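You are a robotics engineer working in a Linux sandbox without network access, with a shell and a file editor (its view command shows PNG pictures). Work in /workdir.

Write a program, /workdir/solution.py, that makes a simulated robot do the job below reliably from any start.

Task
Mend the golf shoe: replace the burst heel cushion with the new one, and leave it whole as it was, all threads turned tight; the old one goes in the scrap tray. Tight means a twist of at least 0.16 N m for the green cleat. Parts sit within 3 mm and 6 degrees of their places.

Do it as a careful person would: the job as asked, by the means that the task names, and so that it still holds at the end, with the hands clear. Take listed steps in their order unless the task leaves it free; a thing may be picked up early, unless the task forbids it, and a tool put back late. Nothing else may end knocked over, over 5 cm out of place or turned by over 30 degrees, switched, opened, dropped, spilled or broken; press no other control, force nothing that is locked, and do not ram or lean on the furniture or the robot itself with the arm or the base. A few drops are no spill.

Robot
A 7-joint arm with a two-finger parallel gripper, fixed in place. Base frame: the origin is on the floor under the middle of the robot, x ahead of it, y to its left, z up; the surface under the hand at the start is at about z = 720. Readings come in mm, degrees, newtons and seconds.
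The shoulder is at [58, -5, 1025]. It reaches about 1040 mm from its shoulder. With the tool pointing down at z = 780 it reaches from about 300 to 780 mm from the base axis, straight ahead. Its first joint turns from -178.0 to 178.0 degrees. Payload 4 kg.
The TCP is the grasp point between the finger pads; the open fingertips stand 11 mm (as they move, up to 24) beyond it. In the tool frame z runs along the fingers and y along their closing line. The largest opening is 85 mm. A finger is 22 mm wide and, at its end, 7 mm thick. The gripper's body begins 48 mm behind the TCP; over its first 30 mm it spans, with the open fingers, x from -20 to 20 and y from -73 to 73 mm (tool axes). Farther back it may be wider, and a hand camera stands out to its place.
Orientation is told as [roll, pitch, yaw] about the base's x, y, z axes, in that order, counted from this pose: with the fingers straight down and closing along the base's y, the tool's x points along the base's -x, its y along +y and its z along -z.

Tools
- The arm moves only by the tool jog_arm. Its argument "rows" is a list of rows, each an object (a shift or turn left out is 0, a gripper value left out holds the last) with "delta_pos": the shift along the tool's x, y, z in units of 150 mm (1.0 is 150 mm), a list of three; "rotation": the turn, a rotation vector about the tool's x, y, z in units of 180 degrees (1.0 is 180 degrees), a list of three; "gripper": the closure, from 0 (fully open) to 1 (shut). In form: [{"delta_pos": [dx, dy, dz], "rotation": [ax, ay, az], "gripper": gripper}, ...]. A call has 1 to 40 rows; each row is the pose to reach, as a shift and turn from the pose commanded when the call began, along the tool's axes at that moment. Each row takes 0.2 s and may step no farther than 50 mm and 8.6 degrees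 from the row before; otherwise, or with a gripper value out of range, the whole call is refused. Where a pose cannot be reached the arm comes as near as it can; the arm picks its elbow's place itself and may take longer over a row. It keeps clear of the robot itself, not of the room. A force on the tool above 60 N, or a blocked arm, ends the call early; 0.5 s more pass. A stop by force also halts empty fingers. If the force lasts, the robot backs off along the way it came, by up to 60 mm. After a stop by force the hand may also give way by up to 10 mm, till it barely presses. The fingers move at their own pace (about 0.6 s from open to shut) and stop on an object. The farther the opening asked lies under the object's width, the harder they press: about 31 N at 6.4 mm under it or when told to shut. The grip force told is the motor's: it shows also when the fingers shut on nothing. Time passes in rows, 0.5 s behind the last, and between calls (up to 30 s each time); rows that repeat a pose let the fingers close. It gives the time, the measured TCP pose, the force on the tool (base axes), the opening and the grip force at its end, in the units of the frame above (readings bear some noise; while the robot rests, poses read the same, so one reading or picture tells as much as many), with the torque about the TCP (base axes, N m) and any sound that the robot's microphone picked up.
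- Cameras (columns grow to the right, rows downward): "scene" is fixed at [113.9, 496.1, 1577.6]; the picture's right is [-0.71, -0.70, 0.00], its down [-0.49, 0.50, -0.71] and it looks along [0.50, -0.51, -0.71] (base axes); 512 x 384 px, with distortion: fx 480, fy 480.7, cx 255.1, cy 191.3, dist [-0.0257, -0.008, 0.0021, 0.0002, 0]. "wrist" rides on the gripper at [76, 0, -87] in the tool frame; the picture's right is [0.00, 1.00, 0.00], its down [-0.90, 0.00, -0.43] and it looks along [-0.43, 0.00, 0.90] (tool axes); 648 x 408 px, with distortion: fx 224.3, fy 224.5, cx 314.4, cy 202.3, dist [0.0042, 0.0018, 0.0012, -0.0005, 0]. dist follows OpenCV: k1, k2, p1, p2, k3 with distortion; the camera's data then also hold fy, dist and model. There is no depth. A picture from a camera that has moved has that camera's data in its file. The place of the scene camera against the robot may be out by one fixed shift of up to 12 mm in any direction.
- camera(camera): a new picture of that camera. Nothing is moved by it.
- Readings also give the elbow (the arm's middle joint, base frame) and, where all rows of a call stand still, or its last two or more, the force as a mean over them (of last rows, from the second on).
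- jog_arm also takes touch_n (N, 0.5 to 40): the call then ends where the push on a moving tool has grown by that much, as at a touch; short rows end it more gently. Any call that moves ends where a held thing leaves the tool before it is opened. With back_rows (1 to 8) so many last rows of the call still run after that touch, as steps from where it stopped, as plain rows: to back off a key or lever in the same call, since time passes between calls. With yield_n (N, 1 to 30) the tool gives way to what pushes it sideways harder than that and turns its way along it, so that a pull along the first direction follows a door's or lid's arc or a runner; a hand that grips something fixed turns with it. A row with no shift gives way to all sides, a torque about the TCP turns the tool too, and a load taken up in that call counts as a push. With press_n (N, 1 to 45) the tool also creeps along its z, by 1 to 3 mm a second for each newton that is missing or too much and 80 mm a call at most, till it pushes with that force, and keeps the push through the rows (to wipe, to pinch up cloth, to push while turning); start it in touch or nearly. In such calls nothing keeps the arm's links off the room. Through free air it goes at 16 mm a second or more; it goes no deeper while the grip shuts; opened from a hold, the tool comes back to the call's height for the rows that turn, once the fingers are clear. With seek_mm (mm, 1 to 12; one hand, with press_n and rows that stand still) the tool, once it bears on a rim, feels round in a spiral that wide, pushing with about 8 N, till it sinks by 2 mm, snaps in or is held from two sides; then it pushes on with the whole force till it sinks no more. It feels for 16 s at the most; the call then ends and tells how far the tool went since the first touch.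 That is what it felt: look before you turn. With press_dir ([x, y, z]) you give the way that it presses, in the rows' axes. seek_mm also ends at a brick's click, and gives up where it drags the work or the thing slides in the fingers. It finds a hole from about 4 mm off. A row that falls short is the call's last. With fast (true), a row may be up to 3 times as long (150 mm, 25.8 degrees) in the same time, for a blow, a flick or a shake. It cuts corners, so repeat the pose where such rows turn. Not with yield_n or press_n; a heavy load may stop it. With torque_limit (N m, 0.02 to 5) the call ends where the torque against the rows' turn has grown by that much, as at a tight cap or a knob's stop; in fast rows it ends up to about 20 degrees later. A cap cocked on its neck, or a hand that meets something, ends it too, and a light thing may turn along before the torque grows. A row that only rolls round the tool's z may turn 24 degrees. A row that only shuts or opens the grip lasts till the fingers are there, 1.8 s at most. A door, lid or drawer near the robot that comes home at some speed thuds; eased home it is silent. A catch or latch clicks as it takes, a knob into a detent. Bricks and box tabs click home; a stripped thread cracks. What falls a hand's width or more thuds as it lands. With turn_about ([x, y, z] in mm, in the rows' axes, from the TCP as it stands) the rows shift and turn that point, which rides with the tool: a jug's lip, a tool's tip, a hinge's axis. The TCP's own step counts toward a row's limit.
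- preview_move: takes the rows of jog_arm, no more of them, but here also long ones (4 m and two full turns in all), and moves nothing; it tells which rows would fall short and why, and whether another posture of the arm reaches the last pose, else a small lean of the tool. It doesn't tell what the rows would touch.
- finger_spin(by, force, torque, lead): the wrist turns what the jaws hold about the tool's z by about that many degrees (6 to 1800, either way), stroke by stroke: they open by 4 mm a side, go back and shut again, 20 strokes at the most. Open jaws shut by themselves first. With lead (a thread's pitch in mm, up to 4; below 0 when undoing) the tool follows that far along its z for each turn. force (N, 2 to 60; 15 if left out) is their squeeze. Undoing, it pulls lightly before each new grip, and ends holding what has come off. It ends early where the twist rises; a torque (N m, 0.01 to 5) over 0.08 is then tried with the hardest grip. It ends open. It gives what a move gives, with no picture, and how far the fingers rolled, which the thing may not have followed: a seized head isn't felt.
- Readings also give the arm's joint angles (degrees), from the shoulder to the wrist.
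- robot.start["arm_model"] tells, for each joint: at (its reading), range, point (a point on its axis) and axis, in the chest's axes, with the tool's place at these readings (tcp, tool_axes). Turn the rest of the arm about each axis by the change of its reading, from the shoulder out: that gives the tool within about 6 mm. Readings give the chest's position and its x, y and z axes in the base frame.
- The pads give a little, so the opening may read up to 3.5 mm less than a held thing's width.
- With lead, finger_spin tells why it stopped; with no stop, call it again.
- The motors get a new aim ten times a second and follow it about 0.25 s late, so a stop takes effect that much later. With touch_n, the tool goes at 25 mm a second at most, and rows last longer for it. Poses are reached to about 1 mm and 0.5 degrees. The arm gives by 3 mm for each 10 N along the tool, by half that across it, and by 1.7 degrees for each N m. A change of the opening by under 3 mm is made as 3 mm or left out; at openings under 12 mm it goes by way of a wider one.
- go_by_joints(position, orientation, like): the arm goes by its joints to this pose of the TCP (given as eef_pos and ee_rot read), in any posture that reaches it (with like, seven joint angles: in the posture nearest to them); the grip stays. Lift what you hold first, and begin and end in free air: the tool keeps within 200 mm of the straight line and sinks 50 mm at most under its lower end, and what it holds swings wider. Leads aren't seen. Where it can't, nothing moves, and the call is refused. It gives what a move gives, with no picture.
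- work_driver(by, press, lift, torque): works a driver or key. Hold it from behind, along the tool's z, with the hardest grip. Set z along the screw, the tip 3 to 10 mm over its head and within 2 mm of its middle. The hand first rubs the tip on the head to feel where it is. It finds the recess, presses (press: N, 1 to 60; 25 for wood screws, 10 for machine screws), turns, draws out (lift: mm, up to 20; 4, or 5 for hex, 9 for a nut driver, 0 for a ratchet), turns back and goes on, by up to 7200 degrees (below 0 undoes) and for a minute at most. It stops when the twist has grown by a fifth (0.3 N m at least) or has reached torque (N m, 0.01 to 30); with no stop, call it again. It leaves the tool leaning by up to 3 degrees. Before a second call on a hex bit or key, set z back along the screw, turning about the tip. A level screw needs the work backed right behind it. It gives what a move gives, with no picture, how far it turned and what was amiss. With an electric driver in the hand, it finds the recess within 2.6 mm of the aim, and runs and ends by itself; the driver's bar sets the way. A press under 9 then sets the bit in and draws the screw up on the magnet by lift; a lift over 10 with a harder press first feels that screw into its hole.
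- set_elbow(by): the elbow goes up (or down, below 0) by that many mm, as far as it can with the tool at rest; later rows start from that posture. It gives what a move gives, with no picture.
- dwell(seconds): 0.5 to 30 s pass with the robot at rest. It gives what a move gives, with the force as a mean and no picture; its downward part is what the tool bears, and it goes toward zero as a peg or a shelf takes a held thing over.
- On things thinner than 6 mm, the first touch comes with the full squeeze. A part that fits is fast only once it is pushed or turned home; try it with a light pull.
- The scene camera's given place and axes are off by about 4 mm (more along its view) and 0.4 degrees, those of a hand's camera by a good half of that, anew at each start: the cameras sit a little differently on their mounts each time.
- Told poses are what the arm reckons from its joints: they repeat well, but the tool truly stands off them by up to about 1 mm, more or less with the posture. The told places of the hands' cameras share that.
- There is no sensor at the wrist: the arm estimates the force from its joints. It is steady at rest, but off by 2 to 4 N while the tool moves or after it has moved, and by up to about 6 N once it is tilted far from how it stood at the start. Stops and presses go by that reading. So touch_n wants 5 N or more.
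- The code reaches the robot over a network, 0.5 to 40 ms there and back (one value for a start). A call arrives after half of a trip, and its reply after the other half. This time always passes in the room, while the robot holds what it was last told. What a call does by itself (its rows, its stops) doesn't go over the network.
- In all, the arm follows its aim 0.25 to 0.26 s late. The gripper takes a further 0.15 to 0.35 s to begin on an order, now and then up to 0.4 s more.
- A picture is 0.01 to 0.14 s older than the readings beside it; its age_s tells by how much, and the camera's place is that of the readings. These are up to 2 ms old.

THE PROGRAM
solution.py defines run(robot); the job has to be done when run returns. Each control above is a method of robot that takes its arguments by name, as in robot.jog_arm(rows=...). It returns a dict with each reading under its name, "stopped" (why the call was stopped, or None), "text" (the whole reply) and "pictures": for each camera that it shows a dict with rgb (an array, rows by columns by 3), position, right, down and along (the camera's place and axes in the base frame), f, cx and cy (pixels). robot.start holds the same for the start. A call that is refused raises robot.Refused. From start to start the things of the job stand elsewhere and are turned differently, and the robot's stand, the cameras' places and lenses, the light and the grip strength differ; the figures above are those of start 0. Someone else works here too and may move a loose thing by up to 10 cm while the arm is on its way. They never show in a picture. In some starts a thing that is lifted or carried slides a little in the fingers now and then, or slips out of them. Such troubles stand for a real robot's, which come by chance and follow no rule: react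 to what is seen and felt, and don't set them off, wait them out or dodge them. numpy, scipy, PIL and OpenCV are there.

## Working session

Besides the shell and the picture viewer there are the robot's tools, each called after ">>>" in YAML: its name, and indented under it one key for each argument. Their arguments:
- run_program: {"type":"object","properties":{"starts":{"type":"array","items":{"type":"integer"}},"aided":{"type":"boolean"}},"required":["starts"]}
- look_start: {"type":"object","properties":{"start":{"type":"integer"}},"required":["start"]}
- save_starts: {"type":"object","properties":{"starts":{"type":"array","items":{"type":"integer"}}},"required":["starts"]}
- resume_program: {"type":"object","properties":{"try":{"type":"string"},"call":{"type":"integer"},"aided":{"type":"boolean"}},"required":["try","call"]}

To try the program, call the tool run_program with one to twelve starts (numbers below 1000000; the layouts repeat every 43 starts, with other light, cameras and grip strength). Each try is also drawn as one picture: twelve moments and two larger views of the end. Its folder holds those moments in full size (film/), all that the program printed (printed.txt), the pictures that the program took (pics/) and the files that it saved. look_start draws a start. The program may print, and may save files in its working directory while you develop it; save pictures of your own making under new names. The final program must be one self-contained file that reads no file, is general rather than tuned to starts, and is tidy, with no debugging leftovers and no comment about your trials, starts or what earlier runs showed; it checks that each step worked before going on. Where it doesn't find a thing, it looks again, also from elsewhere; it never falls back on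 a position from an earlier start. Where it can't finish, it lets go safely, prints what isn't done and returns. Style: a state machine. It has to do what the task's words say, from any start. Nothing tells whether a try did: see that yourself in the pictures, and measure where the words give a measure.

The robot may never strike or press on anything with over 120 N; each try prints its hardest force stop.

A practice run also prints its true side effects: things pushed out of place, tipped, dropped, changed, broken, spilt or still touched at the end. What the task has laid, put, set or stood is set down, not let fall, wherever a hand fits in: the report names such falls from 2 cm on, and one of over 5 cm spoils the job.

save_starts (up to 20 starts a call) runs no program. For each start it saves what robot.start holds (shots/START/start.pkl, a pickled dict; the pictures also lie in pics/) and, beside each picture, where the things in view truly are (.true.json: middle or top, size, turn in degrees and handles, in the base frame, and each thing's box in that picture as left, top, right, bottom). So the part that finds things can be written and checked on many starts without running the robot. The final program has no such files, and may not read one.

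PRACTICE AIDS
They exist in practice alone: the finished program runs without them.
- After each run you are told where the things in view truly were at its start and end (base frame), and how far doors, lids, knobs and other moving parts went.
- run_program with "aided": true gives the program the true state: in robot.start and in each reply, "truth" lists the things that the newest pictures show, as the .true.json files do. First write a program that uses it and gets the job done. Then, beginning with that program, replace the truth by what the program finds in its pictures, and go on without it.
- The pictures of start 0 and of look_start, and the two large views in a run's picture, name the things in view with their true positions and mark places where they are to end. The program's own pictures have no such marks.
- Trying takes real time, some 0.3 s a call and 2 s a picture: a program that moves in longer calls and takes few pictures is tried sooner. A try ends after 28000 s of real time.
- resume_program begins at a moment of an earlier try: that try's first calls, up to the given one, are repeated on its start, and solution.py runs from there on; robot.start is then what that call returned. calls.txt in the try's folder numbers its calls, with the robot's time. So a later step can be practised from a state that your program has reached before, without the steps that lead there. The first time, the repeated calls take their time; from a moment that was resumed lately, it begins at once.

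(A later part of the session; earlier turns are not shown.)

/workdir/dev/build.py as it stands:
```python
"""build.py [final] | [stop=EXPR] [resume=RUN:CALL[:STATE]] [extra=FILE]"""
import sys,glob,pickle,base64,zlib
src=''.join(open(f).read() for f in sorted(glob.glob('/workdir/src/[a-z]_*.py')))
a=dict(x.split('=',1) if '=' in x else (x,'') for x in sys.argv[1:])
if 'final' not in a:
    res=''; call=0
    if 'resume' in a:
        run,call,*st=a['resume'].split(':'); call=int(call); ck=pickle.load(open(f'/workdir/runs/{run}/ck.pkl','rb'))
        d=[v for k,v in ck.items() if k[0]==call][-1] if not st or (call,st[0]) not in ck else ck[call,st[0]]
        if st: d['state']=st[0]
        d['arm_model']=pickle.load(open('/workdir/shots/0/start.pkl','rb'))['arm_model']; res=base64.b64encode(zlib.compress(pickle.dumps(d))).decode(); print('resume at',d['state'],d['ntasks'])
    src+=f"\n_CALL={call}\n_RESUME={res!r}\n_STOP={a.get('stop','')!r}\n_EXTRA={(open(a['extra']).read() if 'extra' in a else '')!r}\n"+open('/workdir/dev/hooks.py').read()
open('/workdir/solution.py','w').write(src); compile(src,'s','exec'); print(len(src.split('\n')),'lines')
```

```bash
cd /workdir && cat src/g_job.py; cat dev/mkdrop.py
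```

```text
# ---------------------------------------------------------------- the job

THREAD_PITCH = 1.25
TIGHT = 0.28                # N m, safely over the 0.16 that is asked
TRIES = 14                  # passes through any one state for one task

Task = namedtuple("Task", "action thing")


class Job(Worker):
    """Works through a list of tasks.  Each state does one step, checks it and names the next state."""

    def __init__(self, robot):
        super().__init__(Arm(robot))
        self.robot = robot
        self.tasks = [*(Task("unscrew", cleat) for cleat in self.cleats),
                      Task("set aside", self.heel), Task("scrap", self.old),
                      Task("fit", self.new), Task("fit", self.heel),
                      *(Task(action, cleat) for action in ("fit", "tighten") for cleat in self.cleats[::-1]),
                      Task("look in the tray for", self.old), Task("look over", self.heel)]
        self.passes = Counter()

    @property
    def thing(self):
        return self.tasks[0].thing

    @property
    def fitting(self):
        return self.tasks[0].action in ("fit", "tighten")

    def count(self, state):
        """How often this state has been entered for the present task."""
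        return self.passes[state, self.tasks[0]]

    def run(self):
        state = self.find_shoe
        try:
            while state:
                self.passes[state, self.tasks[0]] += 1
                if self.count(state) > TRIES:
                    raise Trouble(f"no headway in the state '{state.__name__}'")
                try:
                    state = state()
                except Lost:
                    state = self.recover
                except Blocked:
                    state = self.back_off
        except (Trouble, self.robot.Refused) as trouble:
            self.give_up(trouble)

    def give_up(self, trouble):
        """Set down what is held, lift the hand clear and say what is left to do."""
        print(f"Stopped: {trouble}.")
        with contextlib.suppress(Blocked, Lost, self.robot.Refused):
            if self.held:
                self.set_down(leeway=math.inf)
        with contextlib.suppress(Blocked, Lost, self.robot.Refused):
            if self.shoe is not None:
                self.rise()
        for action, thing in self.tasks:
            print(f"Not done: {action} {thing.name}.")

    # ------------------------------------------------------------ the shoe

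    def find_shoe(self):
        """Look down at the shoe, where the first pictures suggest it and then all round."""
        height = WORKTOP + 10 - BOARD_LEVEL
        hints = [find_cleat_pattern(View(picture, camera_pose(picture)), height)
                 for picture in self.robot.start["pictures"].values()]
        points = [hint[:3, 3] for hint in hints if hint is not None]
        points += [apply(pose(yaw=yaw), [radius, 0, 0]) for radius in (660, 480) for yaw in (0, -25, 25, -50, 50)]
        for point in points:
            for _ in range(3):
                self.arm.swing(self.vantage([*point[:2], height], 200, self.arm.middle_yaw(point)))
                self.shoe = find_cleat_pattern(self.arm.look(), height)
                if self.shoe is None:
                    break
                last, point = point, apply(self.shoe, [60, 0, 0])
                if np.linalg.norm((point - last)[:2]) < 40:
                    return self.measure_shoe
        raise Trouble("the shoe is not to be found")

    def measure_shoe(self):
        """Calibrate the camera on the cleats from several sides, and feel the shoe's height."""
        arm, views, sightings = self.arm, [], []
        for x, y, height, turn in ((60, 0, 125, 0), (20, 0, 150, 280), (120, -40, 115, 250), (75, 0, 115, 180)):
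            self.go(self.vantage(apply(self.shoe, [x, y, 0]), height, heading(self.shoe) + turn))
            views.append(arm.look())
            sightings.append(sight_cleats(views[-1], self.shoe, 14))
            if sum(map(len, sightings)) < 3 * len(views):
                return self.find_shoe
            _, self.shoe, _ = bundle(views, sightings, self.shoe, np.array([0.01] * 6 + [50] * 4))
        spread = np.array([3, 3, 3, 0.2, 0.2, 0.2, 50, 50, 50, 50])
        _, self.shoe, miss = bundle(views, sightings, self.shoe, spread)
        if miss > 0.5 or len(set().union(*sightings)) < 5:
            return self.find_shoe

        error = self.feel_top(self.heel, 10)
        if abs(error) > 9:
            return self.find_shoe
        self.shoe[2, 3] += error
        spread[8] = 0.01
        offset, self.shoe, _ = bundle(views, sightings, self.shoe, spread)
        arm.mount = arm.mount @ offset

        self.landmarks = WAIST.where(WAIST.points[:, 0] > 52)
        for number in (2, 3, 4):
            phase = next(heading(found[number]) for found in sightings[::-1] if number in found) - heading(self.shoe)
            self.landmarks += CLEAT.outline.moved(pose(CLEAT_SEATS[number], phase))
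        for thing in (*self.cleats, self.heel, self.old):
            thing.pose = self.shoe @ thing.home
        return self.begin_task

    def inspect(self):
        view = self.visit_shoe()
        if len(sight_cleats(view, self.shoe, 3)) < 5 or not self.sees_heel_seated(view):
            return self.inspect
        return self.end_task

    # ------------------------------------------------------------ tasks

    def begin_task(self):
        action, thing = self.tasks[0]
        if action == "set aside" or action == "fit" and thing.pose is None:
            return self.locate
        if action in ("unscrew", "scrap", "tighten"):
            self.visit_shoe()
        return {"unscrew": self.unscrew, "scrap": self.approach, "fit": self.approach, "tighten": self.screw_on,
                "look in the tray for": self.check_scrap, "look over": self.inspect}[action]

    def end_task(self):
        self.tasks.pop(0)
        if self.tasks:
            return self.begin_task
        print("The shoe is mended, and the burst cushion lies in the scrap tray.")
        return None

    def recover(self):
        """Go on after the held thing has slipped from the fingers."""
        self.release()
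        return self.locate

    def back_off(self):
        """Go on after the arm has been stopped."""
        if self.landmarks is None:
            self.go(raised(self.arm.aim, 60))
            return self.find_shoe
        self.visit_shoe()
        return self.deliver if self.held else self.begin_task

    def split(self):
        """Go on layer by layer, since the heel's layers may no longer lie true on one another."""
        tasks = [Task("set aside", layer) for layer in self.layers[::-1]]
        for task in self.tasks:
            if task.thing is not self.heel or task.action == "look over":
                tasks.append(task)
            elif task.action == "fit":
                tasks += [Task("fit", layer) for layer in self.layers]
        for layer in self.layers:
            layer.pose = self.heel.pose @ layer.home
        self.tasks, self.heel.pose = tasks, None
        return self.begin_task

    # ------------------------------------------------------------ taking a thing

    def locate(self):
        thing = self.thing
        if thing is self.heel:
            return self.locate_heel
        fit = self.survey_shoe(thing) or self.survey_board(thing)
        if fit is None:
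            return self.topple
        thing.pose = fit.pose
        return self.approach

    def locate_heel(self):
        """Find the heel's layers in their place, or still stacked on the board."""
        if self.sees_heel_seated(self.visit_shoe()):
            self.heel.pose = self.shoe @ self.heel.home
            return self.approach
        if self.count(self.locate_heel) > 4 or self.survey_shoe(self.heel):
            return self.split
        fit = self.survey_board(self.heel)
        if fit is None or slant(fit.pose) > 8 or abs(fit.pose[2, 3] - self.board(0, 0)[2, 3]) > 7:
            return self.split
        self.heel.pose = fit.pose
        return self.approach

    def topple(self):
        """Push over a small thing whose face is not to be seen, as it may stand on its edge."""
        thing = self.thing
        if thing.kind.edgewise and self.survey_patch(thing):
            self.misses.clear()
            return self.locate if self.push_over(thing, (1, -1)) else self.drag
        if self.count(self.topple) > 1:
            raise Trouble(f"{thing.name} is not to be found")
        return self.locate

    def approach(self):
        """Hover over the thing, ready to grip it, and measure how it lies."""
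        thing, kind = self.thing, self.thing.kind
        grip = self.plan_grip(thing)
        if grip is None:
            return self.drag
        self.travel(raised(grip, HOVER), kind.opening)
        if not self.examine(thing):
            self.misses.append(grip)
            unclear = len(self.misses) > 1 and kind.edgewise and not self.on_shoe(thing.pose)
            return self.topple if unclear else self.locate
        if kind is CLEAT and apart(thing.pose, self.shoe @ thing.home) < 3:
            return self.unscrew
        if self.tasks[0].action == "set aside" and self.on_board(thing.pose):
            return self.end_task
        better = self.plan_grip(thing)
        return self.grasp if better is not None and alike(grip, better) else self.approach

    def drag(self):
        """Put a fingertip on a thing that lies too near the shoe to be gripped, and draw it out."""
        stroke = self.plan_drag(self.thing)
        if stroke is None:
            raise Trouble(f"there is no room to reach {self.thing.name}")
        start, end = stroke
        self.travel(raised(start, 30), 0)
        if self.feel_way(raised(start, -25)) < 45:
            self.arm.slide(end[:3, 3] - start[:3, 3])
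        self.go(raised(self.arm.aim, 25), 15)
        return self.locate

    def grasp(self):
        arm, thing, kind = self.arm, self.thing, self.thing.kind
        grip = self.plan_grip(thing)
        self.misses.append(grip)
        self.go(raised(grip, kind.height + 9), 20)
        if self.feel_way(grip, pace=5) > 3.5 or not self.is_at(kind, thing.pose):
            return self.locate
        arm.grip(kind.width - 11)
        if not self.holds(kind):
            arm.grip(kind.opening)
            return self.locate
        self.misses.clear()
        if thing in self.layers and not self.on_board(thing.pose) and not self.on_shoe(thing.pose):
            self.bumps.append(thing.pose)
        self.held, self.in_hand = thing, clamped(kind, inverse(arm.tool) @ thing.pose)
        crosswise = kind.period == 180 and arm.width > kind.width + 1.1
        if crosswise and self.in_hand[0, 0] > 0.5:
            self.in_hand = squared(kind, self.in_hand @ pose(yaw=90))
        self.sure_grip = self.on_board(thing.pose) and is_square(self.in_hand)
        return self.lift

    def lift(self):
        """Raise the gripped thing clear of the studs; let it be if it sticks."""
        start = self.arm.aim
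        if self.feel_way(raised(start, 42), pace=5, force=15) > -5:
            return self.deliver
        self.feel_way(start, force=15)
        self.release()
        return self.locate

    def unscrew(self):
        cleat = self.thing
        if self.reach_cleat(cleat, 0) is None:
            return self.locate
        for _ in range(4):
            if "come off" in str(self.arm.spin(by=-1800, lead=-THREAD_PITCH, torque=0.6)["stopped"]):
                self.held, self.in_hand = cleat, DOWN @ pose((0, 0, -CLEAT.tips - fingertip(CLEAT.width)), 180)
                self.sure_grip = False
                return self.lift
        return self.locate

    # ------------------------------------------------------------ putting it where it goes

    def deliver(self):
        if self.thing is self.old:
            return self.scrap
        if self.thing.upside_down and slant(self.in_hand) > 40:
            return self.turn_over
        return self.insert if self.fitting and self.sure_grip else self.park

    def park(self):
        """Set the held thing down on the board: for later, or to get a better grip on it."""
        self.rise()
        self.see_hold()
        if not self.set_down(leeway=6 * self.count(self.park)):
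            self.visit_shoe()
            return self.park
        if not self.fitting:
            return self.approach if self.thing in self.layers else self.end_task
        return self.split if self.thing is self.heel and self.count(self.park) > 1 else self.approach

    def turn_over(self):
        """Stand the cleat, which is held aslant, on its edge and push it over onto its other face."""
        cleat = self.held
        self.in_hand = self.in_hand @ twist([0, 0, CLEAT.height / 2, 0, -90, 0]) @ pose((0, 0, -CLEAT.edgewise / 2))
        cleat.upside_down = False
        self.set_down(leeway=math.inf)
        self.push_over(cleat, (1,))
        return self.locate

    def scrap(self):
        if self.tray.pose is None:
            self.tray.pose = self.board(-230, 20)
        self.find_tray()
        tool = self.plan_scrapping(self.in_hand)
        self.travel(raised(tool, 40))
        self.feel_way(raised(tool, 6), pace=5)
        fit = refine(TRAY.outline, [self.arm.look()], self.tray.pose, [3, 3, 0, 0, 0, 3], reaches=(10, 6, 4, 3, 2))
        if fit.support < 0.4 or apart(fit.pose, self.tray.pose) > 10 or self.feel_way(raised(tool, -8)) > 14:
            return self.scrap
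        self.release()
        return self.check_scrap

    def check_scrap(self):
        self.find_tray()
        view = self.arm.look()
        for blob in view.blobs(is_brown, least=40):
            middle = view.on_level(blob, self.tray.pose[2, 3] + 18).mean(axis=0)
            if np.all(np.abs(apply(inverse(self.tray.pose), middle)[:2]) < [42, 32]):
                return self.end_task
        return self.locate

    def insert(self):
        """Put the held thing in its place on the shoe."""
        thing, kind = self.thing, self.thing.kind
        self.visit_shoe()
        for clear in (12, 5):
            if not self.see_hold():
                return self.park
            seated = self.shoe @ thing.home @ inverse(self.in_hand)
            above = raised(seated, STUD_TIP - thing.home[2, 3] + clear)
            self.go(above)
        short = self.feel_way(raised(seated, -2), pace=2.5, force=8) - 2
        if short > kind.rest + 1.5:
            self.arm.seek()
            self.check_hold()
            short = self.feel_way(raised(seated, -2), pace=2.5, force=8) - 2
        if short > kind.rest + 2:
            self.feel_way(raised(above, 8), pace=5, force=15)
            return self.insert if self.count(self.insert) % 2 else self.park
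        self.release()
        return self.screw_on if kind is CLEAT else self.check_seat

    def screw_on(self):
        grip = self.reach_cleat(self.thing, 2)
        if grip is None:
            return self.locate
        for _ in range(3):
            if "torque" in str(self.arm.spin(by=900, lead=THREAD_PITCH, torque=TIGHT)["stopped"]):
                self.go(raised(self.arm.aim, 25), 15)
                return self.check_seat
            self.go(grip)
        self.thing.upside_down = True       # its two faces look alike, but only one takes the thread
        return self.locate

    def check_seat(self):
        thing = self.thing
        if not -2 < self.feel_top(thing) < 1:
            return self.locate
        thing.pose = self.shoe @ thing.home
        return self.end_task


def run(robot):
    Job(robot).run()
"""mkdrop.py 'START:action/thing/where,...' ... -> dev/drop.py (staged drops, practice only)"""
import sys,glob,json
T={}
for a in sys.argv[1:]:
    s,plan=a.split(':')
    for f in glob.glob(f'/workdir/shots/{int(s)%43}/**/*.true.json',recursive=True):
        j=json.load(open(f)); j=j if isinstance(j,list) else j.get('things',j)
        for t in j:
            if t['name']=='new cushion' and 'centre' in t: T[tuple(t['centre'][:2])]=[p.split('/') for p in plan.split(',') if p]
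open('/workdir/dev/drop.py','w').write(f'_T={T!r}\n'+'''
_c=[t['centre'] for t in _JOB.robot.truth if t['name']=='new cushion' and 'centre' in t]
_PLAN=min(_T.items(),key=lambda kv:np.hypot(kv[0][0]-_c[0][0],kv[0][1]-_c[0][1]))[1] if _c else []
def _follow(self,poses,opening=None,_f=Arm.follow,**o):
    j=_JOB
    for p in _PLAN:
        if j.held and p[0] in j.tasks[0].action and p[1] in j.held.name and not o:
            for k,fr in enumerate(poses):
                x,y,z=apply(inverse(j.shoe),fr[:3,3]); w=p[2]; val=float(w[1:]); x0,y0,z0=apply(inverse(j.shoe),(poses[k-1] if k else self.aim)[:3,3])
                a,b={'y':(y0,y),'z':(z0,z),'x':(x0,x)}[w[0]]
                if (a-val)*(b-val)<0:
                    _PLAN.remove(p); mid=fr.copy(); mid[:3,3]+=(( poses[k-1] if k else self.aim)[:3,3]-fr[:3,3])*(b-val)/(b-a)
                    _f(self,poses[:k]+[mid]); j.robot.say('STAGED DROP',p,apply(inverse(j.shoe),mid[:3,3])); _SEQ.append('DROP')
                    return _f(self,[mid]+poses[k:],min(85,j.held.kind.opening+10))
    return _f(self,poses,opening,**o)
Arm.follow=_follow
''')
print(len(T))
```

```bash
cd /workdir && python3 dev/mkdrop.py "26:set/three/y-115,fit/front/y-60" "31:set/three/z-20,fit/rear/y-30" "5:set/three/z-70,fit/rear/z-20" "28:set/three/y-70" "12:fit/three/z20,fit/front/z70" "1:set/three/y-85" "16:unscrew/rear/y-70,unscrew/front/y-25,scrap/burst/x-60" "20:scrap/burst/x-120,fit/new/y-20,fit/front/y-45" "3:unscrew/rear/y-35,unscrew/front/y-48,fit/front/y-38" "7:unscrew/rear/y-55,unscrew/front/y-42,fit/new/x200,fit/front/y-33" "10:unscrew/rear/y-30,unscrew/front/y-60,scrap/burst/x-45,fit/rear/y-25" "14:unscrew/rear/y-90,fit/new/x150,fit/front/y-100,fit/rear/y-80" && python3 dev/build.py extra=dev/drop.py
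```

```text
12
1615 lines
```

>>> run_program:
  starts: [26,31,5,28,12,1,16,20,3,7,10,14]
  aided: true

```text
start 26: the program ran to its end; ended at 1264 s after 647 calls; force stops 0; side effects: none; picture: runs/022_start26/film.png
truly, at the start (base frame, mm): new cushion middle [412.0, -500.0, 738.0], turned -22.0 degrees; orange heel wedge middle [601.0, -366.0, 868.0], turned -135.0 degrees; grey shank plate middle [586.0, -382.0, 881.0], turned -135.0 degrees; black heel tread middle [601.0, -366.0, 882.0], turned -135.0 degrees; green cleat middle [504.0, -433.0, 882.0], turned -135.0 degrees; green cleat middle [531.0, -459.0, 882.0], turned -135.0 degrees; green cleat middle [487.0, -476.0, 882.0], turned -135.0 degrees; green cleat middle [622.0, -344.0, 892.0], turned -135.0 degrees; green cleat middle [578.0, -388.0, 892.0], turned -135.0 degrees; scrap tray top [784.0, -217.0, 734.0], turned -135.0 degrees
truly, at the end (base frame, mm): orange heel wedge middle [601.0, -367.0, 868.0], turned -135.0 degrees; grey shank plate middle [586.0, -382.0, 881.0], turned -135.0 degrees; black heel tread middle [600.0, -367.0, 882.0], turned -135.0 degrees; green cleat middle [504.0, -433.0, 882.0], turned -135.0 degrees; green cleat middle [531.0, -460.0, 882.0], turned -135.0 degrees; green cleat middle [487.0, -476.0, 882.0], turned -135.0 degrees; green cleat middle [622.0, -344.0, 892.0], turned -135.0 degrees; green cleat middle [578.0, -388.0, 892.0], turned -126.0 degrees; burst heel cushion middle [785.0, -217.0, 742.0], turned -45.0 degrees; scrap tray top [784.0, -218.0, 734.0], turned -135.0 degrees; golf shoe middle [554.0, -412.0, 813.0], turned -135.0 degrees; golf shoe board middle [529.0, -387.0, 725.0], turned -135.0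 degrees; scrap tray middle [784.0, -218.0, 742.0], turned -135.0 degrees; leaflet middle [541.0, -768.0, 853.0], turned -133.0 degrees
The shoe is mended, and the burst cushion lies in the scrap tray.
find_shoe uns par | uns par | loc app par DROP recover loc split loc app par app | loc app par app | loc app | app scrap check_scrap | loc app par app ins | app ins | app ins | app ins | app ins DROP recover loc app loc app drag loc app topple drag loc app loc app par app loc app ins scr | app ins scr | scr | scr | check_scrap | inspect | real 2504

start 31: the program ran to its end; ended at 798 s after 399 calls; force stops 0; side effects: none; picture: runs/022_start31/film.png
truly, at the start (base frame, mm): new cushion middle [691.0, -475.0, 738.0], turned 113.0 degrees; orange heel wedge middle [684.0, -184.0, 868.0], turned -90.0 degrees; grey shank plate middle [684.0, -206.0, 881.0], turned -90.0 degrees; black heel tread middle [684.0, -184.0, 882.0], turned -90.0 degrees; green cleat middle [662.0, -300.0, 882.0], turned -90.0 degrees; green cleat middle [700.0, -300.0, 882.0], turned -90.0 degrees; green cleat middle [681.0, -342.0, 882.0], turned -90.0 degrees; green cleat middle [683.0, -154.0, 892.0], turned -90.0 degrees; green cleat middle [683.0, -216.0, 892.0], turned -90.0 degrees; scrap tray top [708.0, 50.0, 734.0], turned -90.0 degrees
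truly, at the end (base frame, mm): orange heel wedge middle [684.0, -185.0, 868.0], turned -91.0 degrees; grey shank plate middle [684.0, -206.0, 881.0], turned -91.0 degrees; black heel tread middle [684.0, -184.0, 882.0], turned -91.0 degrees; green cleat middle [662.0, -300.0, 882.0], turned -90.0 degrees; green cleat middle [700.0, -300.0, 882.0], turned -90.0 degrees; green cleat middle [681.0, -342.0, 882.0], turned -90.0 degrees; green cleat middle [292.0, -195.0, 731.0], turned -134.0 degrees; green cleat middle [683.0, -216.0, 892.0], turned -112.0 degrees; burst heel cushion middle [708.0, 49.0, 742.0], turned -90.0 degrees; scrap tray top [708.0, 50.0, 734.0], turned -90.0 degrees; golf shoe middle [683.0, -249.0, 813.0], turned -90.0 degrees; golf shoe board middle [648.0, -250.0, 725.0], turned -90.0 degrees; scrap tray middle [708.0, 50.0, 742.0], turned -90.0 degrees
Stopped: the rear heel cleat is not to be found.
Not done: fit the rear heel cleat.
Not done: tighten the front heel cleat.
Not done: tighten the rear heel cleat.
Not done: look in the tray for the burst cushion.
Not done: look over the heel's three layers.
find_shoe uns par | uns par | loc app par DROP recover loc app | app scrap check_scrap | loc app par app ins | app ins | app ins scr | app ins DROP recover loc topple loc topple real 1758

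start 5: the program ran to its end; ended at 801 s after 332 calls; force stops 0; side effects: none; picture: runs/022_start5/film.png
truly, at the start (base frame, mm): new cushion middle [554.0, -215.0, 738.0], turned 7.0 degrees; orange heel wedge middle [634.0, 16.0, 868.0], turned -90.0 degrees; grey shank plate middle [634.0, -6.0, 881.0], turned -90.0 degrees; black heel tread middle [634.0, 16.0, 882.0], turned -90.0 degrees; green cleat middle [612.0, -100.0, 882.0], turned -90.0 degrees; green cleat middle [650.0, -100.0, 882.0], turned -90.0 degrees; green cleat middle [631.0, -142.0, 882.0], turned -90.0 degrees; green cleat middle [633.0, 46.0, 892.0], turned -90.0 degrees; green cleat middle [633.0, -16.0, 892.0], turned -90.0 degrees; scrap tray top [658.0, 250.0, 734.0], turned -90.0 degrees; golf shoe middle [633.0, -49.0, 813.0], turned -90.0 degrees
truly, at the end (base frame, mm): orange heel wedge middle [635.0, 16.0, 868.0], turned -90.0 degrees; grey shank plate middle [635.0, -6.0, 881.0], turned -90.0 degrees; black heel tread middle [635.0, 16.0, 882.0], turned -90.0 degrees; green cleat middle [612.0, -100.0, 882.0], turned -90.0 degrees; green cleat middle [650.0, -100.0, 882.0], turned -90.0 degrees; green cleat middle [631.0, -142.0, 882.0], turned -90.0 degrees; green cleat middle [633.0, 46.0, 892.0], turned -84.0 degrees; green cleat middle [633.0, -16.0, 892.0], turned -86.0 degrees; burst heel cushion middle [658.0, 251.0, 742.0], turned -90.0 degrees; scrap tray top [658.0, 250.0, 734.0], turned -90.0 degrees; golf shoe middle [633.0, -49.0, 813.0], turned -90.0 degrees; golf shoe board middle [598.0, -50.0, 725.0], turned -90.0 degrees; scrap tray middle [658.0, 250.0, 742.0], turned -90.0 degrees; leaflet middle [886.0, -353.0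, 853.0], turned -91.0 degrees
The shoe is mended, and the burst cushion lies in the scrap tray.
find_shoe uns par | uns par | loc app par DROP recover loc app | app scrap check_scrap | loc app par app ins | app ins | app ins scr | app ins DROP recover loc app ins scr | scr | scr | check_scrap | inspect | real 1816

start 28: the program ran to its end; ended at 1223 s after 581 calls; force stops 0; side effects: none; picture: runs/022_start28/film.png
truly, at the start (base frame, mm): new cushion middle [653.0, -9.0, 738.0], turned -178.0 degrees; orange heel wedge middle [634.0, 216.0, 868.0], turned -90.0 degrees; grey shank plate middle [634.0, 194.0, 881.0], turned -90.0 degrees; black heel tread middle [634.0, 216.0, 882.0], turned -90.0 degrees; green cleat middle [612.0, 100.0, 882.0], turned -90.0 degrees; green cleat middle [650.0, 100.0, 882.0], turned -90.0 degrees; green cleat middle [631.0, 58.0, 882.0], turned -90.0 degrees; green cleat middle [633.0, 246.0, 892.0], turned -90.0 degrees; green cleat middle [633.0, 184.0, 892.0], turned -90.0 degrees; scrap tray top [658.0, 450.0, 734.0], turned -90.0 degrees
truly, at the end (base frame, mm): orange heel wedge middle [635.0, 216.0, 868.0], turned -90.0 degrees; grey shank plate middle [634.0, 195.0, 881.0], turned -90.0 degrees; black heel tread middle [634.0, 215.0, 882.0], turned -90.0 degrees; green cleat middle [612.0, 100.0, 882.0], turned -90.0 degrees; green cleat middle [650.0, 100.0, 882.0], turned -90.0 degrees; green cleat middle [631.0, 58.0, 882.0], turned -90.0 degrees; green cleat middle [633.0, 246.0, 892.0], turned -87.0 degrees; green cleat middle [633.0, 184.0, 892.0], turned -76.0 degrees; burst heel cushion middle [661.0, 451.0, 742.0], turned -14.0 degrees; scrap tray top [658.0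, 450.0, 734.0], turned -90.0 degrees; golf shoe middle [633.0, 151.0, 813.0], turned -90.0 degrees; golf shoe board middle [598.0, 150.0, 725.0], turned -90.0 degrees; scrap tray middle [658.0, 450.0, 742.0], turned -90.0 degrees; leaflet middle [872.0, -152.0, 853.0], turned -88.0 degrees
The shoe is mended, and the burst cushion lies in the scrap tray.
find_shoe uns par | uns par | loc app par DROP recover loc split loc app par app | loc app par app | loc app drag loc app drag loc app drag loc app drag loc app drag loc app drag loc app drag loc app drag loc app drag loc app par app | app scrap check_scrap | loc app par app ins | app ins | app ins | app ins | app ins scr | app ins scr | scr | scr | check_scrap | inspect | real 2451

start 12: the program ran to its end; ended at 1022 s after 487 calls; force stops 0; side effects: none; picture: runs/022_start12/film.png
truly, at the start (base frame, mm): new cushion middle [582.0, -325.0, 738.0], turned 177.0 degrees; orange heel wedge middle [634.0, -84.0, 868.0], turned -90.0 degrees; grey shank plate middle [634.0, -106.0, 881.0], turned -90.0 degrees; black heel tread middle [634.0, -84.0, 882.0], turned -90.0 degrees; green cleat middle [612.0, -200.0, 882.0], turned -90.0 degrees; green cleat middle [650.0, -200.0, 882.0], turned -90.0 degrees; green cleat middle [631.0, -242.0, 882.0], turned -90.0 degrees; green cleat middle [633.0, -54.0, 892.0], turned -90.0 degrees; green cleat middle [633.0, -116.0, 892.0], turned -90.0 degrees; scrap tray top [658.0, 150.0, 734.0], turned -90.0 degrees; golf shoe middle [633.0, -149.0, 813.0], turned -90.0 degrees
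truly, at the end (base frame, mm): orange heel wedge middle [634.0, -85.0, 868.0], turned -90.0 degrees; grey shank plate middle [634.0, -105.0, 881.0], turned -90.0 degrees; black heel tread middle [635.0, -85.0, 882.0], turned -90.0 degrees; green cleat middle [612.0, -200.0, 882.0], turned -90.0 degrees; green cleat middle [650.0, -200.0, 882.0], turned -90.0 degrees; green cleat middle [631.0, -242.0, 882.0], turned -90.0 degrees; green cleat middle [633.0, -54.0, 892.0], turned -130.0 degrees; green cleat middle [633.0, -116.0, 892.0], turned 57.0 degrees; burst heel cushion middle [659.0, 151.0, 742.0], turned -90.0 degrees; scrap tray top [658.0, 150.0, 734.0], turned -90.0 degrees; golf shoe middle [633.0, -149.0, 813.0], turned -90.0 degrees; golf shoe board middle [598.0, -150.0, 725.0], turned -90.0 degrees; scrap tray middle [658.0, 150.0, 742.0], turned -90.0 degrees; leaflet middle [878.0, -448.0, 853.0], turned -90.0 degrees
The shoe is mended, and the burst cushion lies in the scrap tray.
find_shoe uns par | uns par | loc app par | app scrap check_scrap | loc app par app ins | app ins DROP recover loc split loc app par app | loc app par app | loc app | app ins | app ins | app ins | app ins DROP recover loc app ins scr | app ins scr | scr | scr | check_scrap | inspect | real 2223

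start 1: the program ran to its end; ended at 644 s after 326 calls; force stops 0; side effects: none; picture: runs/022_start1/film.png
truly, at the start (base frame, mm): new cushion middle [609.0, -248.0, 738.0], turned 176.0 degrees; orange heel wedge middle [634.0, 16.0, 868.0], turned -90.0 degrees; grey shank plate middle [634.0, -6.0, 881.0], turned -90.0 degrees; black heel tread middle [634.0, 16.0, 882.0], turned -90.0 degrees; green cleat middle [612.0, -100.0, 882.0], turned -90.0 degrees; green cleat middle [650.0, -100.0, 882.0], turned -90.0 degrees; green cleat middle [631.0, -142.0, 882.0], turned -90.0 degrees; green cleat middle [633.0, 46.0, 892.0], turned -90.0 degrees; green cleat middle [633.0, -16.0, 892.0], turned -90.0 degrees; scrap tray top [658.0, 250.0, 734.0], turned -90.0 degrees
truly, at the end (base frame, mm): new cushion middle [609.0, -248.0, 738.0], turned 176.0 degrees; orange heel wedge middle [546.0, -46.0, 746.0], turned -95.0 degrees; grey shank plate middle [541.0, -67.0, 758.0], turned -95.0 degrees; black heel tread middle [543.0, -45.0, 760.0], turned -95.0 degrees; green cleat middle [612.0, -100.0, 882.0], turned -90.0 degrees; green cleat middle [650.0, -100.0, 882.0], turned -90.0 degrees; green cleat middle [631.0, -142.0, 882.0], turned -90.0 degrees; green cleat middle [504.0, 67.0, 736.0], turned -45.0 degrees; green cleat middle [504.0, 7.0, 736.0], turned -45.0 degrees; burst heel cushion middle [633.0, 15.0, 864.0], turned -90.0 degrees; scrap tray top [658.0, 250.0, 734.0], turned -90.0 degrees; golf shoe middle [633.0, -49.0, 813.0], turned -90.0 degrees; golf shoe board middle [598.0, -50.0, 725.0], turned -90.0 degrees; scrap tray middle [658.0, 250.0, 742.0], turned -90.0 degrees
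Stopped: no headway in the state 'locate'.
Not done: set aside the heel tread.
Not done: set aside the shank plate.
Not done: set aside the heel wedge.
Not done: scrap the burst cushion.
Not done: fit the new cushion.
Not done: fit the heel wedge.
Not done: fit the shank plate.
Not done: fit the heel tread.
Not done: fit the front heel cleat.
Not done: fit the rear heel cleat.
Not done: tighten the front heel cleat.
Not done: tighten the rear heel cleat.
Not done: look in the tray for the burst cushion.
Not done: look over the heel's three layers.
find_shoe uns par | uns par | loc app par DROP recover loc split loc app loc app loc app loc app loc app loc app loc app loc app back_off loc app loc app loc app loc app loc app loc app real 1266

start 16: the program ran to its end; ended at 545 s after 282 calls; force stops 0; side effects: none; picture: runs/022_start16/film.png
truly, at the start (base frame, mm): new cushion middle [575.0, -242.0, 738.0], turned -122.0 degrees; orange heel wedge middle [634.0, 16.0, 868.0], turned -90.0 degrees; grey shank plate middle [634.0, -6.0, 881.0], turned -90.0 degrees; black heel tread middle [634.0, 16.0, 882.0], turned -90.0 degrees; green cleat middle [612.0, -100.0, 882.0], turned -90.0 degrees; green cleat middle [650.0, -100.0, 882.0], turned -90.0 degrees; green cleat middle [631.0, -142.0, 882.0], turned -90.0 degrees; green cleat middle [633.0, 46.0, 892.0], turned -90.0 degrees; green cleat middle [633.0, -16.0, 892.0], turned -90.0 degrees; scrap tray top [658.0, 250.0, 734.0], turned -90.0 degrees; golf shoe middle [633.0, -49.0, 813.0], turned -90.0 degrees
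truly, at the end (base frame, mm): new cushion middle [575.0, -242.0, 738.0], turned -122.0 degrees; orange heel wedge middle [504.0, -64.0, 737.0], turned -90.0 degrees; grey shank plate middle [504.0, -85.0, 750.0], turned -90.0 degrees; black heel tread middle [504.0, -64.0, 751.0], turned -90.0 degrees; green cleat middle [612.0, -100.0, 882.0], turned -90.0 degrees; green cleat middle [650.0, -100.0, 882.0], turned -90.0 degrees; green cleat middle [631.0, -142.0, 882.0], turned -90.0 degrees; green cleat middle [504.0, 68.0, 736.0], turned -52.0 degrees; green cleat middle [504.0, 18.0, 736.0], turned -52.0 degrees; burst heel cushion middle [504.0, 275.0, 738.0], turned -89.0 degrees; scrap tray top [659.0, 250.0, 734.0], turned -90.0 degrees; scrap tray middle [659.0, 250.0, 742.0], turned -90.0 degrees; golf shoe middle [633.0, -49.0, 813.0], turned -90.0 degrees; golf shoe board middle [598.0, -50.0, 725.0], turned -90.0 degrees
Stopped: no headway in the state 'scrap'.
Not done: scrap the burst cushion.
Not done: fit the new cushion.
Not done: fit the heel's three layers.
Not done: fit the front heel cleat.
Not done: fit the rear heel cleat.
Not done: tighten the front heel cleat.
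Not done: tighten the rear heel cleat.
Not done: look in the tray for the burst cushion.
Not done: look over the heel's three layers.
find_shoe uns par DROP recover loc app par | uns par DROP recover loc app loc app par | loc app par | app scrap DROP recover loc app scrap scrap scrap scrap scrap scrap scrap scrap scrap scrap scrap scrap scrap real 1232

start 20: the program ran to its end; ended at 514 s after 235 calls; force stops 0; side effects: golf burst was dropped, not set down; picture: runs/022_start20/film.png
truly, at the start (base frame, mm): new cushion middle [637.0, -353.0, 738.0], turned -176.0 degrees; orange heel wedge middle [634.0, -84.0, 868.0], turned -90.0 degrees; grey shank plate middle [634.0, -106.0, 881.0], turned -90.0 degrees; black heel tread middle [634.0, -84.0, 882.0], turned -90.0 degrees; green cleat middle [612.0, -200.0, 882.0], turned -90.0 degrees; green cleat middle [650.0, -200.0, 882.0], turned -90.0 degrees; green cleat middle [631.0, -242.0, 882.0], turned -90.0 degrees; green cleat middle [633.0, -54.0, 892.0], turned -90.0 degrees; green cleat middle [633.0, -116.0, 892.0], turned -90.0 degrees; scrap tray top [658.0, 150.0, 734.0], turned -90.0 degrees
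truly, at the end (base frame, mm): new cushion middle [637.0, -353.0, 738.0], turned -176.0 degrees; orange heel wedge middle [505.0, -117.0, 737.0], turned -91.0 degrees; grey shank plate middle [505.0, -139.0, 750.0], turned -91.0 degrees; black heel tread middle [505.0, -117.0, 751.0], turned -91.0 degrees; green cleat middle [612.0, -200.0, 882.0], turned -90.0 degrees; green cleat middle [650.0, -200.0, 882.0], turned -90.0 degrees; green cleat middle [631.0, -242.0, 882.0], turned -90.0 degrees; green cleat middle [504.0, 124.0, 736.0], turned -45.0 degrees; green cleat middle [504.0, -32.0, 736.0], turned -90.0 degrees; burst heel cushion middle [578.0, 84.0, 738.0], turned -51.0 degrees; scrap tray top [658.0, 150.0, 734.0], turned -90.0 degrees; golf shoe middle [633.0, -149.0, 813.0], turned -90.0 degrees; golf shoe board middle [598.0, -150.0, 725.0], turned -90.0 degrees; scrap tray middle [658.0, 150.0, 742.0], turned -90.0 degrees; leaflet middle [877.0, -451.0, 853.0], turned -92.0 degrees
Stopped: no headway in the state 'approach'.
Not done: scrap the burst cushion.
Not done: fit the new cushion.
Not done: fit the heel's three layers.
Not done: fit the front heel cleat.
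Not done: fit the rear heel cleat.
Not done: tighten the front heel cleat.
Not done: tighten the rear heel cleat.
Not done: look in the tray for the burst cushion.
Not done: look over the heel's three layers.
find_shoe uns par | uns par | loc app par | app scrap DROP recover loc app loc app loc app loc app loc app loc app loc app loc app loc app loc app loc app loc app loc app loc real 1095

start 3: the program ran to its end; ended at 1392 s after 829 calls; force stops 0; side effects: none; picture: runs/022_start3/film.png
truly, at the start (base frame, mm): new cushion middle [669.0, -320.0, 738.0], turned 36.0 degrees; orange heel wedge middle [634.0, -84.0, 868.0], turned -90.0 degrees; grey shank plate middle [634.0, -106.0, 881.0], turned -90.0 degrees; black heel tread middle [634.0, -84.0, 882.0], turned -90.0 degrees; green cleat middle [612.0, -200.0, 882.0], turned -90.0 degrees; green cleat middle [650.0, -200.0, 882.0], turned -90.0 degrees; green cleat middle [631.0, -242.0, 882.0], turned -90.0 degrees; green cleat middle [633.0, -54.0, 892.0], turned -90.0 degrees; green cleat middle [633.0, -116.0, 892.0], turned -90.0 degrees; scrap tray top [658.0, 150.0, 734.0], turned -90.0 degrees
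truly, at the end (base frame, mm): orange heel wedge middle [634.0, -84.0, 868.0], turned -90.0 degrees; grey shank plate middle [634.0, -106.0, 881.0], turned -90.0 degrees; black heel tread middle [634.0, -84.0, 882.0], turned -90.0 degrees; green cleat middle [612.0, -200.0, 882.0], turned -90.0 degrees; green cleat middle [650.0, -200.0, 882.0], turned -90.0 degrees; green cleat middle [631.0, -242.0, 882.0], turned -90.0 degrees; green cleat middle [503.0, -31.0, 736.0], turned -49.0 degrees; green cleat middle [453.0, -201.0, 742.0], turned 34.0 degrees; burst heel cushion middle [659.0, 152.0, 742.0], turned -90.0 degrees; scrap tray top [658.0, 150.0, 734.0], turned -90.0 degrees; golf shoe middle [633.0, -149.0, 813.0], turned -90.0 degrees; golf shoe board middle [598.0, -150.0, 725.0], turned -90.0 degrees; scrap tray middle [658.0, 150.0, 742.0], turned -90.0 degrees; leaflet middle [881.0, -439.0, 853.0], turned -90.0 degrees
Stopped: no headway in the state 'begin_task'.
Not done: fit the front heel cleat.
Not done: fit the rear heel cleat.
Not done: tighten the front heel cleat.
Not done: tighten the rear heel cleat.
Not done: look in the tray for the burst cushion.
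Not done: look over the heel's three layers.
find_shoe uns par DROP recover loc app recover loc app par | uns par DROP recover loc app loc app app loc app drag loc app loc app loc app drag loc app par back_off par | loc app par | app scrap check_scrap | loc app loc app par app ins | app ins | app ins DROP recover loc back_off app loc back_off app loc back_off app loc back_off app loc back_off app loc back_off app loc back_off app loc back_off app loc back_off app loc back_off app loc back_off app loc back_off app loc back_off app loc back_off real 2456

start 7: the program ran to its end; ended at 1582 s after 590 calls; force stops 0; side effects: none; picture: runs/022_start7/film.png
truly, at the start (base frame, mm): new cushion middle [664.0, -17.0, 738.0], turned -145.0 degrees; orange heel wedge middle [634.0, 216.0, 868.0], turned -90.0 degrees; grey shank plate middle [634.0, 194.0, 881.0], turned -90.0 degrees; black heel tread middle [634.0, 216.0, 882.0], turned -90.0 degrees; green cleat middle [612.0, 100.0, 882.0], turned -90.0 degrees; green cleat middle [650.0, 100.0, 882.0], turned -90.0 degrees; green cleat middle [631.0, 58.0, 882.0], turned -90.0 degrees; green cleat middle [633.0, 246.0, 892.0], turned -90.0 degrees; green cleat middle [633.0, 184.0, 892.0], turned -90.0 degrees; scrap tray top [658.0, 450.0, 734.0], turned -90.0 degrees; golf shoe middle [633.0, 151.0, 813.0], turned -90.0 degrees
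truly, at the end (base frame, mm): orange heel wedge middle [634.0, 216.0, 868.0], turned -90.0 degrees; grey shank plate middle [634.0, 194.0, 881.0], turned -90.0 degrees; black heel tread middle [634.0, 216.0, 882.0], turned -90.0 degrees; green cleat middle [612.0, 100.0, 882.0], turned -90.0 degrees; green cleat middle [650.0, 100.0, 882.0], turned -90.0 degrees; green cleat middle [631.0, 58.0, 882.0], turned -90.0 degrees; green cleat middle [633.0, 246.0, 892.0], turned -54.0 degrees; green cleat middle [633.0, 184.0, 892.0], turned -167.0 degrees; burst heel cushion middle [659.0, 450.0, 742.0], turned -14.0 degrees; scrap tray top [658.0, 450.0, 734.0], turned -90.0 degrees; golf shoe middle [633.0, 151.0, 813.0], turned -90.0 degrees; golf shoe board middle [598.0, 150.0, 725.0], turned -90.0 degrees; scrap tray middle [658.0, 450.0, 742.0], turned -90.0 degrees
find_shoe uns par DROP recover loc app par | uns par DROP recover loc topple drag loc app loc app par | loc app par | app scrap check_scrap | loc app app par DROP recover loc app par app ins | app ins | app ins DROP recover loc app ins scr loc app uns par app turn_over recover loc app ins scr loc app uns par app turn_over loc app ins scr | app ins scr TIMEOUT real 3546

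start 10: the program ran to its end; ended at 1721 s after 818 calls; force stops 0; side effects: none; picture: runs/022_start10/film.png
truly, at the start (base frame, mm): new cushion middle [664.0, -374.0, 738.0], turned -148.0 degrees; orange heel wedge middle [634.0, -84.0, 868.0], turned -90.0 degrees; grey shank plate middle [634.0, -106.0, 881.0], turned -90.0 degrees; black heel tread middle [634.0, -84.0, 882.0], turned -90.0 degrees; green cleat middle [612.0, -200.0, 882.0], turned -90.0 degrees; green cleat middle [650.0, -200.0, 882.0], turned -90.0 degrees; green cleat middle [631.0, -242.0, 882.0], turned -90.0 degrees; green cleat middle [633.0, -54.0, 892.0], turned -90.0 degrees; green cleat middle [633.0, -116.0, 892.0], turned -90.0 degrees; scrap tray top [658.0, 150.0, 734.0], turned -90.0 degrees; golf shoe middle [633.0, -149.0, 813.0], turned -90.0 degrees
truly, at the end (base frame, mm): orange heel wedge middle [634.0, -84.0, 868.0], turned -90.0 degrees; grey shank plate middle [634.0, -106.0, 881.0], turned -90.0 degrees; black heel tread middle [634.0, -84.0, 882.0], turned -90.0 degrees; green cleat middle [612.0, -200.0, 882.0], turned -90.0 degrees; green cleat middle [650.0, -200.0, 882.0], turned -90.0 degrees; green cleat middle [631.0, -242.0, 882.0], turned -90.0 degrees; green cleat middle [633.0, -54.0, 892.0], turned 96.0 degrees; green cleat middle [633.0, -116.0, 892.0], turned -32.0 degrees; burst heel cushion middle [658.0, 148.0, 742.0], turned 91.0 degrees; scrap tray top [658.0, 150.0, 734.0], turned -90.0 degrees; golf shoe middle [633.0, -149.0, 813.0], turned -90.0 degrees; golf shoe board middle [598.0, -150.0, 725.0], turned -90.0 degrees; scrap tray middle [658.0, 150.0, 742.0], turned -90.0 degrees; leaflet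 middle [877.0, -416.0, 853.0], turned -87.0 degrees
The shoe is mended, and the burst cushion lies in the scrap tray.
find_shoe uns par DROP recover loc topple loc topple loc topple loc topple loc topple loc topple loc app par | uns par DROP recover loc app par | loc app par | app app app app app app app scrap DROP recover loc app scrap check_scrap | loc app app ins | app ins | app ins scr | app ins DROP recover loc app loc app loc app par app ins scr loc app uns par app turn_over loc app ins scr | scr | scr | check_scrap | inspect | real 3189

start 14: the program ran to its end; ended at 972 s after 428 calls; force stops 0; side effects: none; picture: runs/022_start14/film.png
truly, at the start (base frame, mm): new cushion middle [704.0, -121.0, 738.0], turned -58.0 degrees; orange heel wedge middle [634.0, 116.0, 868.0], turned -90.0 degrees; grey shank plate middle [634.0, 94.0, 881.0], turned -90.0 degrees; black heel tread middle [634.0, 116.0, 882.0], turned -90.0 degrees; green cleat middle [612.0, 0.0, 882.0], turned -90.0 degrees; green cleat middle [650.0, 0.0, 882.0], turned -90.0 degrees; green cleat middle [631.0, -42.0, 882.0], turned -90.0 degrees; green cleat middle [633.0, 146.0, 892.0], turned -90.0 degrees; green cleat middle [633.0, 84.0, 892.0], turned -90.0 degrees; scrap tray top [658.0, 350.0, 734.0], turned -90.0 degrees
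truly, at the end (base frame, mm): orange heel wedge middle [634.0, 115.0, 868.0], turned -91.0 degrees; grey shank plate middle [634.0, 93.0, 881.0], turned -91.0 degrees; black heel tread middle [634.0, 115.0, 882.0], turned -91.0 degrees; green cleat middle [612.0, 0.0, 882.0], turned -90.0 degrees; green cleat middle [650.0, 0.0, 882.0], turned -90.0 degrees; green cleat middle [631.0, -42.0, 882.0], turned -90.0 degrees; green cleat middle [633.0, 146.0, 892.0], turned 138.0 degrees; green cleat middle [633.0, 84.0, 892.0], turned -57.0 degrees; burst heel cushion middle [658.0, 352.0, 742.0], turned -89.0 degrees; scrap tray top [658.0, 350.0, 734.0], turned -90.0 degrees; golf shoe middle [633.0, 51.0, 813.0], turned -90.0 degrees; golf shoe board middle [598.0, 50.0, 725.0], turned -90.0 degrees; scrap tray middle [658.0, 350.0, 742.0], turned -90.0 degrees; leaflet middle [885.0, -192.0, 853.0], turned -94.0 degrees
The shoe is mended, and the burst cushion lies in the scrap tray.
find_shoe uns par DROP recover loc app par | uns par | loc app par | app scrap check_scrap | loc app par DROP recover loc app loc app par app ins | app ins | app loc app par DROP recover loc app ins scr | app ins DROP recover loc app ins scr | scr | scr | check_scrap | inspect | real 2105
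```

```bash
cd /workdir && cat dev/lg.sh; grep -n "== " runs/022_start16/log.txt | tail -22; awk '/== scrap/{c++} c==2||c==3' runs/022_start16/log.txt | cut -c1-220 | head -60
```

```text
#!/bin/bash
# lg.sh run from to : compact log
awk -v a=$2 -v b=$3 '{ if ($1 ~ /^[0-9]+$/) n=$1; if (n>=a && n<=b) print }' /workdir/runs/$1/log.txt | grep -v -E "^ +T (golf shoe|scrap tray|green cleat \[1[15])" | sed -e 's/  */ /g; s/\[ /[/g; s/ \]/]/g; s/q37 -\?[0-9]* //; s/stopped in row/row/' | cut -c1-${4:-330}
284:== lift the burst cushion (call 146, real 884)
286:== deliver the burst cushion (call 147, real 888)
287:== scrap the burst cushion (call 147, real 888)
292:== recover the burst cushion (call 150, real 894)
295:== locate the burst cushion (call 152, real 896)
318:== approach the burst cushion (call 159, real 915)
327:== grasp the burst cushion (call 165, real 924)
333:== lift the burst cushion (call 169, real 930)
335:== deliver the burst cushion (call 170, real 934)
336:== scrap the burst cushion (call 170, real 934)
346:== scrap the burst cushion (call 178, real 956)
356:== scrap the burst cushion (call 186, real 977)
366:== scrap the burst cushion (call 194, real 997)
376:== scrap the burst cushion (call 202, real 1021)
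386:== scrap the burst cushion (call 210, real 1040)
396:== scrap the burst cushion (call 218, real 1060)
406:== scrap the burst cushion (call 226, real 1082)
416:== scrap the burst cushion (call 234, real 1103)
426:== scrap the burst cushion (call 242, real 1125)
436:== scrap the burst cushion (call 250, real 1144)
446:== scrap the burst cushion (call 258, real 1164)
456:== scrap the burst cushion (call 266, real 1186)
== scrap the burst cushion (call 170, real 934)
171 409s jog 5  [642.5 146.9 965.8] [ 0.  20.1 90.8] F [-0.5 -0.1  0.5] w 32.3 39.8 q37 28 -103 
172 411s jog 4  [654.1 237.1 975.5] [-0.2  0.  89.7] F [-2.  -2.1  0.7] w 32.3 39.8 q37 20 -105 
173 picture
      spot r260 n1 L [-235.02   24.03 -131.      0.     -0.   -179.88] sup 0.98 seen 1.00
174 412s jog 1  [658.1 248.5 965.2] [-0.3  0.  89.7] F [-2.6 -1.3  0.7] w 32.3 40.2 q37 20 -106 
175 414s jog 7  [657.9 248.3 803.9] [-0.3  0.  89.7] F [-2.9  0.6  0.9] w 32.3 40.2 q37 18 -104 
176 416s jog 7 {'touch_n': 6.0} [657.7 248.2 770.8] [ 0.3  0.  89.7] F [-1.1  0.8  3.2] w 32.3 39.9 q37 18 -103 
177 picture
178 417s jog 5 {'touch_n': 6.0} [657.7 248.3 770.8] [ 0.3  0.  89.7] F [-1.   0.6  2. ] w 32.3 39.7 q37 18 -103 stopped in row 3: TOUCH
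== scrap the burst cushion (call 178, real 956)
179 419s jog 6  [657.6 247.3 965.8] [ 0.3  0.1 89.7] F [-0.4  0.4 -0.7] w 32.3 39.6 q37 20 -106 
180 420s jog 1  [657.6 242.7 975.1] [-0.2  0.  90.2] F [-1.1  1.4 -0.7] w 32.3 40.9 q37 20 -106 
181 picture
      spot r260 n1 L [-235.66   24.06 -131.      0.     -0.   -179.78] sup 0.99 seen 1.00
182 421s jog 1  [658.2 248.7 965.6] [-0.3  0.1 90.2] F [-1.4  0.6 -0.4] w 32.3 39.5 q37 20 -106 
183 423s jog 7  [658.4 249.3 803.9] [-0.3  0.  90.2] F [-0.9 -0.6  1.2] w 32.3 40.0 q37 18 -103 
184 425s jog 7 {'touch_n': 6.0} [657.2 249.1 771.1] [-0.2  0.  90.2] F [0.  0.2 0.8] w 32.3 39.5 q37 18 -103 stopped in row 7: TOUCH
185 picture
186 426s jog 6 {'touch_n': 6.0} [657.6 248.8 771.2] [ 0.3  0.  90.2] F [-1.7 -0.6  0.4] w 32.3 39.7 q37 18 -103 stopped in row 3: TOUCH
```

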